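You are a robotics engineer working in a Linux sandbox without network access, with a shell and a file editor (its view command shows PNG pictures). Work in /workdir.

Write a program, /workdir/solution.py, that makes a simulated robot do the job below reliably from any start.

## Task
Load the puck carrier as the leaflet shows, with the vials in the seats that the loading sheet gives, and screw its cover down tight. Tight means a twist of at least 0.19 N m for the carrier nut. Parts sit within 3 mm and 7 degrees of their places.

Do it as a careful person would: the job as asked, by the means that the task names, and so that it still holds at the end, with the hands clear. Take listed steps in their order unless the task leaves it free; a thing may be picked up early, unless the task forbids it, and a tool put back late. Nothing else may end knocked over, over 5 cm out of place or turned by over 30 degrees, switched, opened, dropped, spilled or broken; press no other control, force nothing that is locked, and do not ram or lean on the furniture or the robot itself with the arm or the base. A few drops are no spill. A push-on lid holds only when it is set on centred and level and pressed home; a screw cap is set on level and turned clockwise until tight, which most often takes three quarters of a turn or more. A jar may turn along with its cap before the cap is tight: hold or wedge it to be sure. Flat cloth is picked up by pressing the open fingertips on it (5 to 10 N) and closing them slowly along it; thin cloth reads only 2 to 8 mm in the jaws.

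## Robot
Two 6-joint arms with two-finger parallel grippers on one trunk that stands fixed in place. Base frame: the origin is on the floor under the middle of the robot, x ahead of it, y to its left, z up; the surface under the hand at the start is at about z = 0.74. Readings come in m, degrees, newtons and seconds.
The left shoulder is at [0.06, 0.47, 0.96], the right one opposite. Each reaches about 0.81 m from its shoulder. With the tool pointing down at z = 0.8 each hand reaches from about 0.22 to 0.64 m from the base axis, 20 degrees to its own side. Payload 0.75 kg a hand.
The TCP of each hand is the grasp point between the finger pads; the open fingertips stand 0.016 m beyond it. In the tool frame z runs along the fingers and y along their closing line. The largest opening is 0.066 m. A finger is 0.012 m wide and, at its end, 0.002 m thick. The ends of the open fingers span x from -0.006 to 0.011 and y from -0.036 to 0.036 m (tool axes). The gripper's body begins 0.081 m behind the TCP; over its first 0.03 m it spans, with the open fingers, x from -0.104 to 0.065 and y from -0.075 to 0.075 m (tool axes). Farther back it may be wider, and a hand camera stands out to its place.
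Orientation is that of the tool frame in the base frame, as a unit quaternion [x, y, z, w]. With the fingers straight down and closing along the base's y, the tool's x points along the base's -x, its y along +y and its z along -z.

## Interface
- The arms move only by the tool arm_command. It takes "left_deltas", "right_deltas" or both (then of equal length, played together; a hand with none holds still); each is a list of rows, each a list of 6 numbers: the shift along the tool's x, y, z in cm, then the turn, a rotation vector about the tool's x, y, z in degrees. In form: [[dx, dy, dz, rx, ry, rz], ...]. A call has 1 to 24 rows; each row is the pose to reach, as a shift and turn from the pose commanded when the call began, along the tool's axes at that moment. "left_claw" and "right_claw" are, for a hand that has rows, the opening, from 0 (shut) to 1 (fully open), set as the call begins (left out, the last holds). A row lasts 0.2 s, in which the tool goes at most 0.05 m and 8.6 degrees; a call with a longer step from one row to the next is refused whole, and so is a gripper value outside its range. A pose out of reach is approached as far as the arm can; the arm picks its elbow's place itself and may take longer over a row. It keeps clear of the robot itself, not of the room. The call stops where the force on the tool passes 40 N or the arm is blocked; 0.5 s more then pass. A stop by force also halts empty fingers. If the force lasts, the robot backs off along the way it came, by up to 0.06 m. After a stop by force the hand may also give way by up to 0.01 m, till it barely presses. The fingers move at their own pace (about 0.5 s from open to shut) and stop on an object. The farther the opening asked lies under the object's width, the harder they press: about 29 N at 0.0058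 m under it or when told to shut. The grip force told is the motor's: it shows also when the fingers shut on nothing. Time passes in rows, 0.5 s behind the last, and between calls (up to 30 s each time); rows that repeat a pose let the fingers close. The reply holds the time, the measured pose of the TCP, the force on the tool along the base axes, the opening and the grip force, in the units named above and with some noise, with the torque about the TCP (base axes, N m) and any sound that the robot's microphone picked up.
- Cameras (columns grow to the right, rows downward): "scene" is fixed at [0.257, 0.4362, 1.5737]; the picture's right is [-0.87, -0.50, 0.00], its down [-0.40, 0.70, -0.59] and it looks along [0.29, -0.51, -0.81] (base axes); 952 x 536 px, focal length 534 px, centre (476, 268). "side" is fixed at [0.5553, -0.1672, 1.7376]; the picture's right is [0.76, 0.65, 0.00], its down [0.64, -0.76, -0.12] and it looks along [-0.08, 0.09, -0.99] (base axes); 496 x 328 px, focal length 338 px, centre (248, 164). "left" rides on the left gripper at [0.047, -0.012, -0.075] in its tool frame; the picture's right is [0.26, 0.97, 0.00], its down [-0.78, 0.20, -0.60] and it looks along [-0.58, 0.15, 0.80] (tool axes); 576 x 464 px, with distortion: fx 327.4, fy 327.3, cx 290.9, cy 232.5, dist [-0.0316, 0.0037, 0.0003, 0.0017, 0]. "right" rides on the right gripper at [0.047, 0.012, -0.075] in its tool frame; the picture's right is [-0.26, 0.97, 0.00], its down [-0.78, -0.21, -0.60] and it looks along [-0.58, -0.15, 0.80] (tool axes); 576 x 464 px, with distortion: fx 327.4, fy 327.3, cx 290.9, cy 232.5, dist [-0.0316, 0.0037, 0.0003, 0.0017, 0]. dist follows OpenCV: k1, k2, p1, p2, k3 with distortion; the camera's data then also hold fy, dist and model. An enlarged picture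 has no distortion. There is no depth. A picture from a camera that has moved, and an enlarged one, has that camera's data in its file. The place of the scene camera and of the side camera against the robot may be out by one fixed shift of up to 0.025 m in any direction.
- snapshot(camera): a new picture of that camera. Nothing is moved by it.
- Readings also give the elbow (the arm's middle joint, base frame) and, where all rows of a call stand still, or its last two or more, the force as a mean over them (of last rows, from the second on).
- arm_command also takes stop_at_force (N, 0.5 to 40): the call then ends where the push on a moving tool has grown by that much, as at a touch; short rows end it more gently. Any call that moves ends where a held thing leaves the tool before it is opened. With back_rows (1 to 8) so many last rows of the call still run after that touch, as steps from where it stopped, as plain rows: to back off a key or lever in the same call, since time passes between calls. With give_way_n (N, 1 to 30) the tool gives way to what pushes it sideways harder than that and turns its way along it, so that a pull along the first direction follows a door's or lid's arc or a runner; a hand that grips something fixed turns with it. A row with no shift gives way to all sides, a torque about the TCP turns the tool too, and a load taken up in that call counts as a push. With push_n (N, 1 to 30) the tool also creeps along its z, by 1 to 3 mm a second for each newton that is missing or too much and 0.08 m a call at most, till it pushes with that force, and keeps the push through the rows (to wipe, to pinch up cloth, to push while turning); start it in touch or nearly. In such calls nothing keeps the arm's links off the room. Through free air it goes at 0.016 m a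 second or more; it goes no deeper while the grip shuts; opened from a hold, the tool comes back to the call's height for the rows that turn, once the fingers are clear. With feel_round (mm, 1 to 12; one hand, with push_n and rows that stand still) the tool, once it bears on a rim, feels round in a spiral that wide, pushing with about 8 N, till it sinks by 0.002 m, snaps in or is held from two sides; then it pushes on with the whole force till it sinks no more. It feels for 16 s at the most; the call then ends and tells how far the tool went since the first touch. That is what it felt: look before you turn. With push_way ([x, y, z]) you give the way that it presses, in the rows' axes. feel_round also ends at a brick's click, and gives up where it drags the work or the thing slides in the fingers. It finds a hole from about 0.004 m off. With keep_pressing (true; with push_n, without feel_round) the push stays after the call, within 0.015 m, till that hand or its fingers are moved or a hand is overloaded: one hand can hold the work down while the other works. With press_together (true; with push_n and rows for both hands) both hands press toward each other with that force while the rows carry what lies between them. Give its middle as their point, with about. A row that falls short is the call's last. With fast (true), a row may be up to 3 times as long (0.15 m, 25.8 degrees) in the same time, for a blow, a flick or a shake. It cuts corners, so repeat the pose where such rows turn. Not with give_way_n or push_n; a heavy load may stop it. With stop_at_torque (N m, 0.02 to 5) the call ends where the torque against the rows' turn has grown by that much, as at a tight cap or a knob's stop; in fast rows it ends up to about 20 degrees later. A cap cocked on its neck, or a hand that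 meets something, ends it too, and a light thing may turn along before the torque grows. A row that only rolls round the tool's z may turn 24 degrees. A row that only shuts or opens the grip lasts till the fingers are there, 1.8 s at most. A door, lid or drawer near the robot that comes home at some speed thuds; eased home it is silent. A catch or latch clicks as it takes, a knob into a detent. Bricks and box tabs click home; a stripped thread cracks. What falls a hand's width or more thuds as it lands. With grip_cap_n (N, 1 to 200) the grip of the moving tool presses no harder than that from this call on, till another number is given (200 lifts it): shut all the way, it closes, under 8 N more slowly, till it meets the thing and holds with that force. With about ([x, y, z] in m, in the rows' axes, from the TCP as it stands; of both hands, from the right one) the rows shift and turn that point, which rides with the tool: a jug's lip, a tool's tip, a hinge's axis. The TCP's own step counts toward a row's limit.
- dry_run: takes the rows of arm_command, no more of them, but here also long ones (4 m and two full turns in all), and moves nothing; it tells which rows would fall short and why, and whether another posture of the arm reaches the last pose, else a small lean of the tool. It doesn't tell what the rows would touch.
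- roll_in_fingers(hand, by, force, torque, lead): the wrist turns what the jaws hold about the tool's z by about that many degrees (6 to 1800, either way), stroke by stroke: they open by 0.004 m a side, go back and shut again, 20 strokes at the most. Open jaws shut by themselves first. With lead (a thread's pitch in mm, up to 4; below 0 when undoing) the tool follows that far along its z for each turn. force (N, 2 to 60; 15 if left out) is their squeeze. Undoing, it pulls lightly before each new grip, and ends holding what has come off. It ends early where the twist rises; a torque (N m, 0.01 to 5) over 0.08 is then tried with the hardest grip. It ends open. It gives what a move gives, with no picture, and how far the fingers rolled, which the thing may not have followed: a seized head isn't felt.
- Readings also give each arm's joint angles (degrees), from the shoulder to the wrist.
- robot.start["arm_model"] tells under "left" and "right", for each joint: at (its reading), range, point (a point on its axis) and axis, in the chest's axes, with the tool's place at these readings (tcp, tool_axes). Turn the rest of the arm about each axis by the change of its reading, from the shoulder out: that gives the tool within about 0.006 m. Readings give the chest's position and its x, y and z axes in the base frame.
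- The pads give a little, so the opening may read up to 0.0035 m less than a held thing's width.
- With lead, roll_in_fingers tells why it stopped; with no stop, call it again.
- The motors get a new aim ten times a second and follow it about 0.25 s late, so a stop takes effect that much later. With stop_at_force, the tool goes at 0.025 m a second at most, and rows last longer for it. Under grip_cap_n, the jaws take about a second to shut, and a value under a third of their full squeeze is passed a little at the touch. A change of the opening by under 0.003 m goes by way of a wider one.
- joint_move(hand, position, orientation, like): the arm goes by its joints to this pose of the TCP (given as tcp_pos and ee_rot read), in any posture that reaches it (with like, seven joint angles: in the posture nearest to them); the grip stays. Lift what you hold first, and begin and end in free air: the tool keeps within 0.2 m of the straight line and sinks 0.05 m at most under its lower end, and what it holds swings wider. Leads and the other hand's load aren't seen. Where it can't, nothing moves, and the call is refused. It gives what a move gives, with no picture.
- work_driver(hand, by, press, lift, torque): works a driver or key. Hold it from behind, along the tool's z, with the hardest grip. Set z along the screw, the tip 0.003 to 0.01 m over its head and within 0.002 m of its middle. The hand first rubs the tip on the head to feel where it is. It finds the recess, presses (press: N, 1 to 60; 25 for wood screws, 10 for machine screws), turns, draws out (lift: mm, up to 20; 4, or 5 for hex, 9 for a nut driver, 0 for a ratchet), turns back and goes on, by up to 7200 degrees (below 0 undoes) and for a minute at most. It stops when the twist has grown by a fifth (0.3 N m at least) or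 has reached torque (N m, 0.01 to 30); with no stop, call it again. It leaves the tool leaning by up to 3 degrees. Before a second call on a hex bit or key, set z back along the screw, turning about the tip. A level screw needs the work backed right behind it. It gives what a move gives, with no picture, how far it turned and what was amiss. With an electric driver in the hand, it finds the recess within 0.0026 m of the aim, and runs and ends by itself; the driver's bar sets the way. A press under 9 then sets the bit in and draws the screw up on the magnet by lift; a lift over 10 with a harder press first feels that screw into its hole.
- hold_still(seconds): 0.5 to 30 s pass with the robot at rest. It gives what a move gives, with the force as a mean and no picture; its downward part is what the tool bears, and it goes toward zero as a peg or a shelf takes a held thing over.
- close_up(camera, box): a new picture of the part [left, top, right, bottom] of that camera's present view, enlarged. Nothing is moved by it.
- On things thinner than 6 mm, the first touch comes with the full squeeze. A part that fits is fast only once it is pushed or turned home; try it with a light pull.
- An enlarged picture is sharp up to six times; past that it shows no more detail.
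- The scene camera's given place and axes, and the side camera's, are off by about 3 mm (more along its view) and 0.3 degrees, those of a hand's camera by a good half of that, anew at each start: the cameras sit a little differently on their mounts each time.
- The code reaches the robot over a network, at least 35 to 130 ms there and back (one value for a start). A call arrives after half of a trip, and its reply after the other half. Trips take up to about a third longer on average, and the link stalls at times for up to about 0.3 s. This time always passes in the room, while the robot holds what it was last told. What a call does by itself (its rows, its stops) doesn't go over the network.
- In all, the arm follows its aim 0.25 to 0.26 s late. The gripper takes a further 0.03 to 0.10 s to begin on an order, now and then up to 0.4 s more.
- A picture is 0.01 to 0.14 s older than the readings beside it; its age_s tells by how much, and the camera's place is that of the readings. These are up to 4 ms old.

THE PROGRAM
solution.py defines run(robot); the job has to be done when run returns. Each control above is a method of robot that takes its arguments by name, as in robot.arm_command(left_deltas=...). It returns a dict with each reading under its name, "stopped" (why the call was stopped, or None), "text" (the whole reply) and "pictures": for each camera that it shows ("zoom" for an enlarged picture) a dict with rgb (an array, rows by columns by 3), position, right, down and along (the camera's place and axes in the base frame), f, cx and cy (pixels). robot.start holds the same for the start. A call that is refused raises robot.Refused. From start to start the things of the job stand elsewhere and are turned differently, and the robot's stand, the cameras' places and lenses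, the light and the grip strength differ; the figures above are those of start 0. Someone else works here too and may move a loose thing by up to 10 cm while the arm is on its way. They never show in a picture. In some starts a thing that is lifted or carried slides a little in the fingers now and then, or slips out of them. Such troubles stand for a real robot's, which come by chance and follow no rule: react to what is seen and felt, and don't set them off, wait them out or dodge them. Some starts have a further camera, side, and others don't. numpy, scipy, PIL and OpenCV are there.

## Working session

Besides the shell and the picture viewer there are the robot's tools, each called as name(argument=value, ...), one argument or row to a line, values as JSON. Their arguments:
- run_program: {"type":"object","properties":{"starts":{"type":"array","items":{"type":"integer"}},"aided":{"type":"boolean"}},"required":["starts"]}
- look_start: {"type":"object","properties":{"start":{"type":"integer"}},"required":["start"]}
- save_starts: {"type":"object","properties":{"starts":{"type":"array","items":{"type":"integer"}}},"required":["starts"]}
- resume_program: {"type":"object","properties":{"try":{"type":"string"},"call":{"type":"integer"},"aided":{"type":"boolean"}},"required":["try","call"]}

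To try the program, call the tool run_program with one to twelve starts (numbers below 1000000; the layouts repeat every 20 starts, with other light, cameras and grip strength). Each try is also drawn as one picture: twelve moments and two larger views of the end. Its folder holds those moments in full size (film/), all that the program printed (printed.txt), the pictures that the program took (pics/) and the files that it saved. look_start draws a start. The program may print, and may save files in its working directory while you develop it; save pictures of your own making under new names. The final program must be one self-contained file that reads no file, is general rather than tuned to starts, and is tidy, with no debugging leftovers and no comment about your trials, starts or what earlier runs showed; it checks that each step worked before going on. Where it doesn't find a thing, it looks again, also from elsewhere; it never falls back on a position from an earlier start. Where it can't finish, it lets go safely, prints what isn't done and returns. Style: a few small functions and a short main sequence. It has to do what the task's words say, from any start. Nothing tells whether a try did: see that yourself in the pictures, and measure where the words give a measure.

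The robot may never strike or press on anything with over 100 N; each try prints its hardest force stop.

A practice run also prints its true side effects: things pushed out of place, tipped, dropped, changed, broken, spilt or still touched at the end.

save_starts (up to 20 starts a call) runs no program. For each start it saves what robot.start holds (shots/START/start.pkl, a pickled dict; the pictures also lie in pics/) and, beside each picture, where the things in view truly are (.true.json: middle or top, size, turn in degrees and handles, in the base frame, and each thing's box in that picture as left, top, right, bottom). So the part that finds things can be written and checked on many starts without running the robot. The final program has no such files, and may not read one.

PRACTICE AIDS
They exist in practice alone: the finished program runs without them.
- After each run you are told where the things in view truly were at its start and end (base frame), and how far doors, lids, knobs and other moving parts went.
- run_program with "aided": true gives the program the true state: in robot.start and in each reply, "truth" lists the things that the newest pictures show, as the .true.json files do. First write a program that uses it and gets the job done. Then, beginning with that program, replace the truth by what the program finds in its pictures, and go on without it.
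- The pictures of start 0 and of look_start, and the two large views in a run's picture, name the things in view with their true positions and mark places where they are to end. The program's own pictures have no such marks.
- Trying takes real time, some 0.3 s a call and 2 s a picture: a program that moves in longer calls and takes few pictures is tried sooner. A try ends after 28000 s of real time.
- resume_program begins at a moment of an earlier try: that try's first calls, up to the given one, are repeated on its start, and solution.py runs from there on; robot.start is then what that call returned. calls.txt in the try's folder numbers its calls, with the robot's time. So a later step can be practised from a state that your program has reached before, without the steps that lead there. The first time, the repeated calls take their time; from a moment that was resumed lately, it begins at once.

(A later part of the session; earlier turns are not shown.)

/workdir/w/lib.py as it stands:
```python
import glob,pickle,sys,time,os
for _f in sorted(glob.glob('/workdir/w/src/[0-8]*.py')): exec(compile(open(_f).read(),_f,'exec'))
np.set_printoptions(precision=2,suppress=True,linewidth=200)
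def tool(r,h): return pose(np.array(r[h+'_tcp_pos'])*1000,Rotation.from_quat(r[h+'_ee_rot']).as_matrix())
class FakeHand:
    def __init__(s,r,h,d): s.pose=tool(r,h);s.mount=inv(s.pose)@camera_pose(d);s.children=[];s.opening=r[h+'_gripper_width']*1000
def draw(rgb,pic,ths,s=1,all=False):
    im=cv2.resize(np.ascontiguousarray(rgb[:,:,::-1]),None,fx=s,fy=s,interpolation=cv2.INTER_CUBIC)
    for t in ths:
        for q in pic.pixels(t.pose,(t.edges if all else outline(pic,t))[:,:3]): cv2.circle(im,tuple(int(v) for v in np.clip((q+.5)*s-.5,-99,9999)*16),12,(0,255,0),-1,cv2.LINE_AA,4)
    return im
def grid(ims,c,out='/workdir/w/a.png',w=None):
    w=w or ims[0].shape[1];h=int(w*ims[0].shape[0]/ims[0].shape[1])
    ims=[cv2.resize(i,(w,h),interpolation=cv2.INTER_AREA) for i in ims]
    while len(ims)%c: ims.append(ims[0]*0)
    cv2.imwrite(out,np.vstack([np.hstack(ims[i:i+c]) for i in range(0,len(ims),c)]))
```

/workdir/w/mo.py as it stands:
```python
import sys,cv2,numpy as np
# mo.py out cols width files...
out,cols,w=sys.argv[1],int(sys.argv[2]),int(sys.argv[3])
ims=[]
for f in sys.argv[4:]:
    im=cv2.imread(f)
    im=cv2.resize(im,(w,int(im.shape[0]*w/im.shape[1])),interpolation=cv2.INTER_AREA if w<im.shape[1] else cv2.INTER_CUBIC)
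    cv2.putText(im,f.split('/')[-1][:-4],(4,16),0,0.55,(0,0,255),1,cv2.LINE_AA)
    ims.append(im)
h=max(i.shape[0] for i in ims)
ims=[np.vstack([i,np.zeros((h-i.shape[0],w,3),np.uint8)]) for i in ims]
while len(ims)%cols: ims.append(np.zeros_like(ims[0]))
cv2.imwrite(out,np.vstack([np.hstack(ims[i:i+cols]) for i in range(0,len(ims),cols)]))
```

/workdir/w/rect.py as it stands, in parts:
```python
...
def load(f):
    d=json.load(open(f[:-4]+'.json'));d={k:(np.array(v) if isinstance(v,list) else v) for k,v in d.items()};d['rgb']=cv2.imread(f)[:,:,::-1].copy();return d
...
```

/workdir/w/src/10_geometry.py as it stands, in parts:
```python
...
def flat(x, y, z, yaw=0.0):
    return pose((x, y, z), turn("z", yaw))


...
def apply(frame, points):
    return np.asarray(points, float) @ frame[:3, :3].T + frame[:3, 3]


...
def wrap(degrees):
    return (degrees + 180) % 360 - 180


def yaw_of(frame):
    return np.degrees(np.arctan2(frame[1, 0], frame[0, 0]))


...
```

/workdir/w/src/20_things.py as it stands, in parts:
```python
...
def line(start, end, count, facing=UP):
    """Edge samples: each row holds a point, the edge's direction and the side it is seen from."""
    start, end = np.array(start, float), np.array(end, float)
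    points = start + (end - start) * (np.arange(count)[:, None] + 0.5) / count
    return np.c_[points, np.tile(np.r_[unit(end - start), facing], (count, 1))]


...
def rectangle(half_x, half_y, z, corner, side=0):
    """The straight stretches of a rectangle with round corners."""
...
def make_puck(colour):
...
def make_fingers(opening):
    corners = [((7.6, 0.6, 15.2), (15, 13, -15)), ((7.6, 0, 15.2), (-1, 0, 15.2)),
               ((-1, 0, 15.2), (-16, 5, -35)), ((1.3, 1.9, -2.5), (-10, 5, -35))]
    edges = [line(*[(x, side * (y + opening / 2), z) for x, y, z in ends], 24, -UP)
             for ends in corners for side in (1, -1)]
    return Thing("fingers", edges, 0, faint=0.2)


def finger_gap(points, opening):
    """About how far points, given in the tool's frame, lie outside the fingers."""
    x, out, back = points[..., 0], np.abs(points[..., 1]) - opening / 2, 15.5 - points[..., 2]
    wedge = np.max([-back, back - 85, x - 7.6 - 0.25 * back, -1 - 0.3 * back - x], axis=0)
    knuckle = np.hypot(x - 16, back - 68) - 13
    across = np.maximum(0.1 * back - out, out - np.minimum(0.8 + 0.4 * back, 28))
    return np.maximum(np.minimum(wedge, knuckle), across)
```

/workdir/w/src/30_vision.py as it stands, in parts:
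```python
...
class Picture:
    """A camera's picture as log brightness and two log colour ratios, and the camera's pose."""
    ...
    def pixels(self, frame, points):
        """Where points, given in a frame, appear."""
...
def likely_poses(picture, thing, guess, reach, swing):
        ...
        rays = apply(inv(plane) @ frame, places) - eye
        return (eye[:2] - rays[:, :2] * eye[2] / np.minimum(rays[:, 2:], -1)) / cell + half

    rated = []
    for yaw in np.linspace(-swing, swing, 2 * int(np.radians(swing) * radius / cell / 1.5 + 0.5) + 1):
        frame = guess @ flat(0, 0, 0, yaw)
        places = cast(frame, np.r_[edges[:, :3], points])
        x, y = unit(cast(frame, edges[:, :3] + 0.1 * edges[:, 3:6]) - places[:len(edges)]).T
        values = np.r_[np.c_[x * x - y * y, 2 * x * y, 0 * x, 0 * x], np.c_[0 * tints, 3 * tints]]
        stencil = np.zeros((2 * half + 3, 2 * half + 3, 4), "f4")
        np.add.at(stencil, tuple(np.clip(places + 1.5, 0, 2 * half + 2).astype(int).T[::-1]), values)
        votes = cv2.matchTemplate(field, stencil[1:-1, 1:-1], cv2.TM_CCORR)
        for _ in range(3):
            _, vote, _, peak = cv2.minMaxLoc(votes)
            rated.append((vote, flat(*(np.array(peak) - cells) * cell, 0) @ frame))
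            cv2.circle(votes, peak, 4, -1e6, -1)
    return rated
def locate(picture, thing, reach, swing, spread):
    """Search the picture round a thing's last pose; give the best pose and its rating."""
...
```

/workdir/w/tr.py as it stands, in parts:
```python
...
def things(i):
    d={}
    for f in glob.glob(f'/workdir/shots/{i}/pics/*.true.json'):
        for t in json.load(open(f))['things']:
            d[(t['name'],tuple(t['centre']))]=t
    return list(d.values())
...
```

View /workdir/w/a.png

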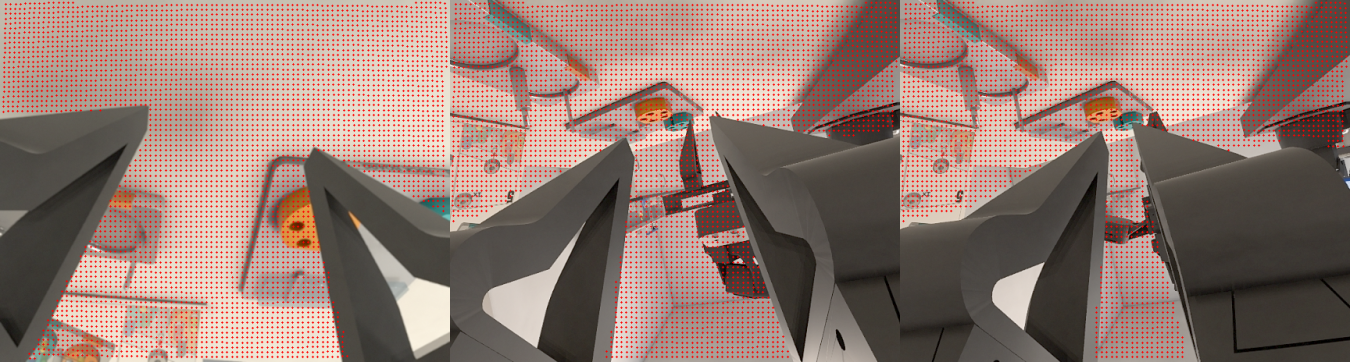

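```bash
cd /workdir && python3 - <<'E'
s=open('w/src/20_things.py').read()
s=s.replace("""[((7.6, 0.6, 15.2), (15, 13, -15)), ((7.6, 0, 15.2), (-1, 0, 15.2)),
               ((-1, 0, 15.2), (-16, 5, -35)), ((1.3, 1.9, -2.5), (-10, 5, -35))]""","""[((8.4, 2.9, 15), (14.6, 15.5, -15)), ((8.4, -0.1, 15), (-1, -0.1, 15)),
               ((-1, -0.1, 15), (-18.7, 4.7, -35)), ((2.3, 1.9, -2.5), (-9.4, 5, -35))]""")
s=s.replace("x - 7.6 - 0.25 * back, -1 - 0.3 * back - x","x - 7.6 - 0.24 * back, -1 - 0.35 * back - x").replace("0.8 + 0.4 * back","1.8 + 0.43 * back")
open('w/src/20_things.py','w').write(s)
E
cat > w/t1.py <<'E'
exec(open('/workdir/w/lib.py').read())
sys.path.insert(0,'w');from tr import things
cv2.setNumThreads(1)
M={'puck carrier':(make_carrier,740),'orange vial puck':(lambda:make_puck('orange'),752),'teal vial puck':(lambda:make_puck('teal'),752),'vial board':(make_board,740),'carrier cover':(make_cover,759),'carrier nut':(make_nut,752)}
cam=sys.argv[1]
for i in eval(sys.argv[2]):
    S=pickle.load(open(f'shots/{i}/start.pkl','rb'));T={t['name']:t for t in things(i)};o=[]
    for n,(mk,z) in M.items():
        h=cam if cam=='scene' else 'right' if n in('vial board',) else 'left'
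        d=S['pictures'][h];pic=Picture(d,None if h=='scene' else FakeHand(S,h,d))
        t=mk();t.pose=flat(500,0,z);t0=time.time()
        r,F=locate(pic,t,400,180,[20,20,15,2,2,10])
        c=T.get(n,dict(centre=[0,0],yaw=0))
        o.append('%.2f %3.0f %4.0f %2.0fs'%(r,norm(F[:2,3]-np.array(c['centre'][:2])*1e3),wrap(yaw_of(F)-c['yaw']),time.time()-t0))
    print(i,' | '.join(o),flush=True)
E
export OMP_NUM_THREADS=1 OPENBLAS_NUM_THREADS=1; (timeout 400 python3 w/t1.py scene 'range(6)' > w/o1.txt 2>&1 &  timeout 400 python3 w/t1.py hand 'range(6)' > w/o2.txt 2>&1; wait); cat w/o1.txt w/o2.txt
```

```text
0 0.12 273 -179  7s | 0.26   9  -54  3s | 0.24  20  109  3s | 0.11 274   85 10s | 0.20 512 -108  6s | 0.18 229  -95  1s
1 0.11 296 -170  8s | 0.39  23  178  4s | 0.28  24   88  4s | 0.13  55    5 13s | 0.22 484  120  7s | 0.34 410 -180  1s
2 0.14 253 -144  7s | 0.27  31 -171  4s | 0.23  11   43  4s | 0.12 375  154 16s | 0.23 610 -100  9s | 0.30 448  165  2s
3 0.10 279 -162 11s | 0.30  17  -83  5s | 0.27  13   13  5s | 0.12 373  147 17s | 0.20 618  107  7s | 0.31 446  -87  2s
4 0.11 295 -175  8s | 0.30  31  -57  4s | 0.26  27  123  4s | 0.14 141  -69 13s | 0.14 603  112  7s | 0.26 505  -32  1s
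5 0.10 260 -175  6s | 0.70   9    0  3s | 0.23   0   37  4s | 0.12 256   97 11s | 0.21 445  -82  6s | 0.17 215  -85  1s
0 0.08 263 -167 11s | 0.26  22 -116  6s | 0.36  36 -169  5s | 0.08  64 -176 17s | 0.19 400  -28 10s | 0.16 102   85  2s
1 0.17  69   88 18s | 0.27 414 -179  8s | 0.12  35 -165  9s | 0.12 210 -170 22s | 0.19 276   81 20s | 0.12 124  106  4s
2 0.11 266 -145 14s | 0.37 469  145  6s | 0.21  32  -41  6s | 0.14 375   86 17s | 0.19 413  -35 12s | 0.13 231 -105  2s
3 0.16 245  179 18s | 0.30  24 -118  8s | 0.15 367 -107  8s | 0.14 368   93 17s | 0.19 323  179 17s | 0.12 229  -87  3s
4 0.24 289 -167 12s | 0.31  60 -114  5s | 0.22 505    9  6s | 0.08  78    7 17s | 0.29 272 -178 12s | 0.15 218  -86  2s
```

```bash
cd /workdir && sed -i 's/np.c_\[x \* x - y \* y, 2 \* x \* y, 0 \* x, 0 \* x\]/np.c_[y * y - x * x, -2 * x * y, 0 * x, 0 * x]/' w/src/30_vision.py
export OMP_NUM_THREADS=1 OPENBLAS_NUM_THREADS=1; (timeout 400 python3 w/t1.py scene 'range(6)' > w/o1.txt 2>&1 &  timeout 400 python3 w/t1.py hand 'range(3)' > w/o2.txt 2>&1; wait); cat w/o1.txt w/o2.txt; python3 w/mo.py w/a.png 4 470 shots/{1,2,3,4,5,6,7,8,9,10,11,12}/pics/000_scene.png
```

```text
0 0.51   8    0  6s | 0.74   3   -0  3s | 0.73   5    0  4s | 0.36   4   -1 11s | 0.56   5  180  6s | 0.27 412   85  1s
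1 0.48  24   -1  7s | 0.65  37   -0  4s | 0.67  32   -1  4s | 0.46  15   -0 13s | 0.50  21    0  7s | 0.33 469  -98  2s
2 0.51  21   -0  8s | 0.66  26    0  4s | 0.72  21    1  4s | 0.51  15    0 11s | 0.44   7 -179  6s | 0.28 453  -69  1s
3 0.52   4   -0  8s | 0.70  14    1  4s | 0.75  10    1  4s | 0.48  17    0 13s | 0.45  15    1  7s | 0.41 543   75  1s
4 0.51  16    0  7s | 0.72  24    0  3s | 0.70  21   -0  4s | 0.50  18    1 11s | 0.49  21   -0  6s | 0.33 426  -50  1s
5 0.47   2   -0  6s | 0.71   6   -0  4s | 0.69   7    0  4s | 0.32  14   -1 12s | 0.52   3    0  7s | 0.25 438   75  1s
0 0.46  12    2 11s | 0.60  13    3  6s | 0.63  17    6  5s | 0.52  24    5 17s | 0.36 345   75  9s | 0.35  70   85  2s
1 0.21 278 -171 18s | 0.69   6    0  8s | 0.17 122  168  8s | 0.53  27    3 15s | 0.48  10 -179 14s | 0.28  79 -124  3s
2 0.53  11    1 11s | 0.72  12    1  5s | 0.18 116  169  5s | 0.52  12   -3 15s | 0.43 424   52 10s | 0.22  29  150  2s
```

```bash
cd /workdir && cat > w/t2.py <<'E'
exec(open('/workdir/w/lib.py').read())
sys.path.insert(0,'w');from tr import things
rim=rectangle(92,44,0,0)[:,:3];ims=[]
for i in range(20):
    T={t['name']:flat(t['centre'][0]*1e3,t['centre'][1]*1e3,0,t['yaw']) for t in things(i)}
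    if 'puck board' not in T: T['puck board']=T['carrier cover']@flat(0,-67,0)
    C=T['puck carrier'];o=[]
    for W in[(330,C[1,3]),(330,-20),(330,0),(330,20)]:
        o.append([int(min((np.abs(apply(inv(T[b])@flat(*(np.array(W)-C[:2,3])*f,0)@C,rim)[:,:2])-(105,110)).max(1).min() for f in np.linspace(0,1,30))) for b in('puck board','vial board')])
    print(i,int(yaw_of(C)),o)
    if i%3==0:
        S=pickle.load(open(f'shots/{i}/start.pkl','rb'));d=S['pictures']['scene'];p=Picture(d)
        g=np.dstack([*np.meshgrid(np.arange(900,50,-3.),np.arange(600,-600,-3.),indexing='ij'),np.zeros((284,400))+740])
        im=cv2.remap(d['rgb'][:,:,::-1],p.pixels(np.eye(4),g).astype('f4'),None,1)
        for x in(200,300,700): cv2.line(im,(0,(900-x)//3),(400,(900-x)//3),(0,0,255))
        ims.append(im)
grid(ims,4)
E
python3 w/t2.py
```

```text
0 -94 [[47, 32], [39, 32], [25, 32], [12, 32]]
1 -91 [[72, 24], [51, 24], [37, 24], [25, 24]]
2 -109 [[30, 33], [23, 40], [18, 40], [12, 40]]
3 -99 [[67, 31], [57, 31], [41, 31], [26, 31]]
4 -95 [[67, 19], [55, 22], [36, 22], [20, 22]]
5 -88 [[28, 24], [28, 24], [27, 33], [12, 39]]
6 -89 [[60, 27], [39, 34], [26, 34], [15, 34]]
7 -81 [[57, 31], [31, 36], [17, 36], [6, 36]]
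8 -97 [[67, 17], [67, 21], [51, 21], [32, 21]]
9 -100 [[48, 46], [47, 47], [37, 60], [27, 60]]
10 -65 [[43, 61], [36, 61], [24, 61], [14, 61]]
11 -82 [[68, 33], [49, 33], [39, 33], [30, 33]]
12 -102 [[18, 49], [18, 49], [10, 64], [3, 64]]
13 -92 [[45, 33], [40, 43], [23, 44], [8, 44]]
14 -87 [[59, 39], [47, 45], [31, 46], [16, 46]]
15 -89 [[48, 26], [48, 25], [48, 32], [34, 40]]
16 -84 [[47, 20], [47, 32], [31, 34], [15, 34]]
17 -92 [[36, 53], [36, 53], [23, 53], [7, 53]]
18 -89 [[34, 32], [37, 29], [24, 37], [12, 44]]
19 -88 [[24, 28], [27, 26], [15, 34], [5, 42]]
```

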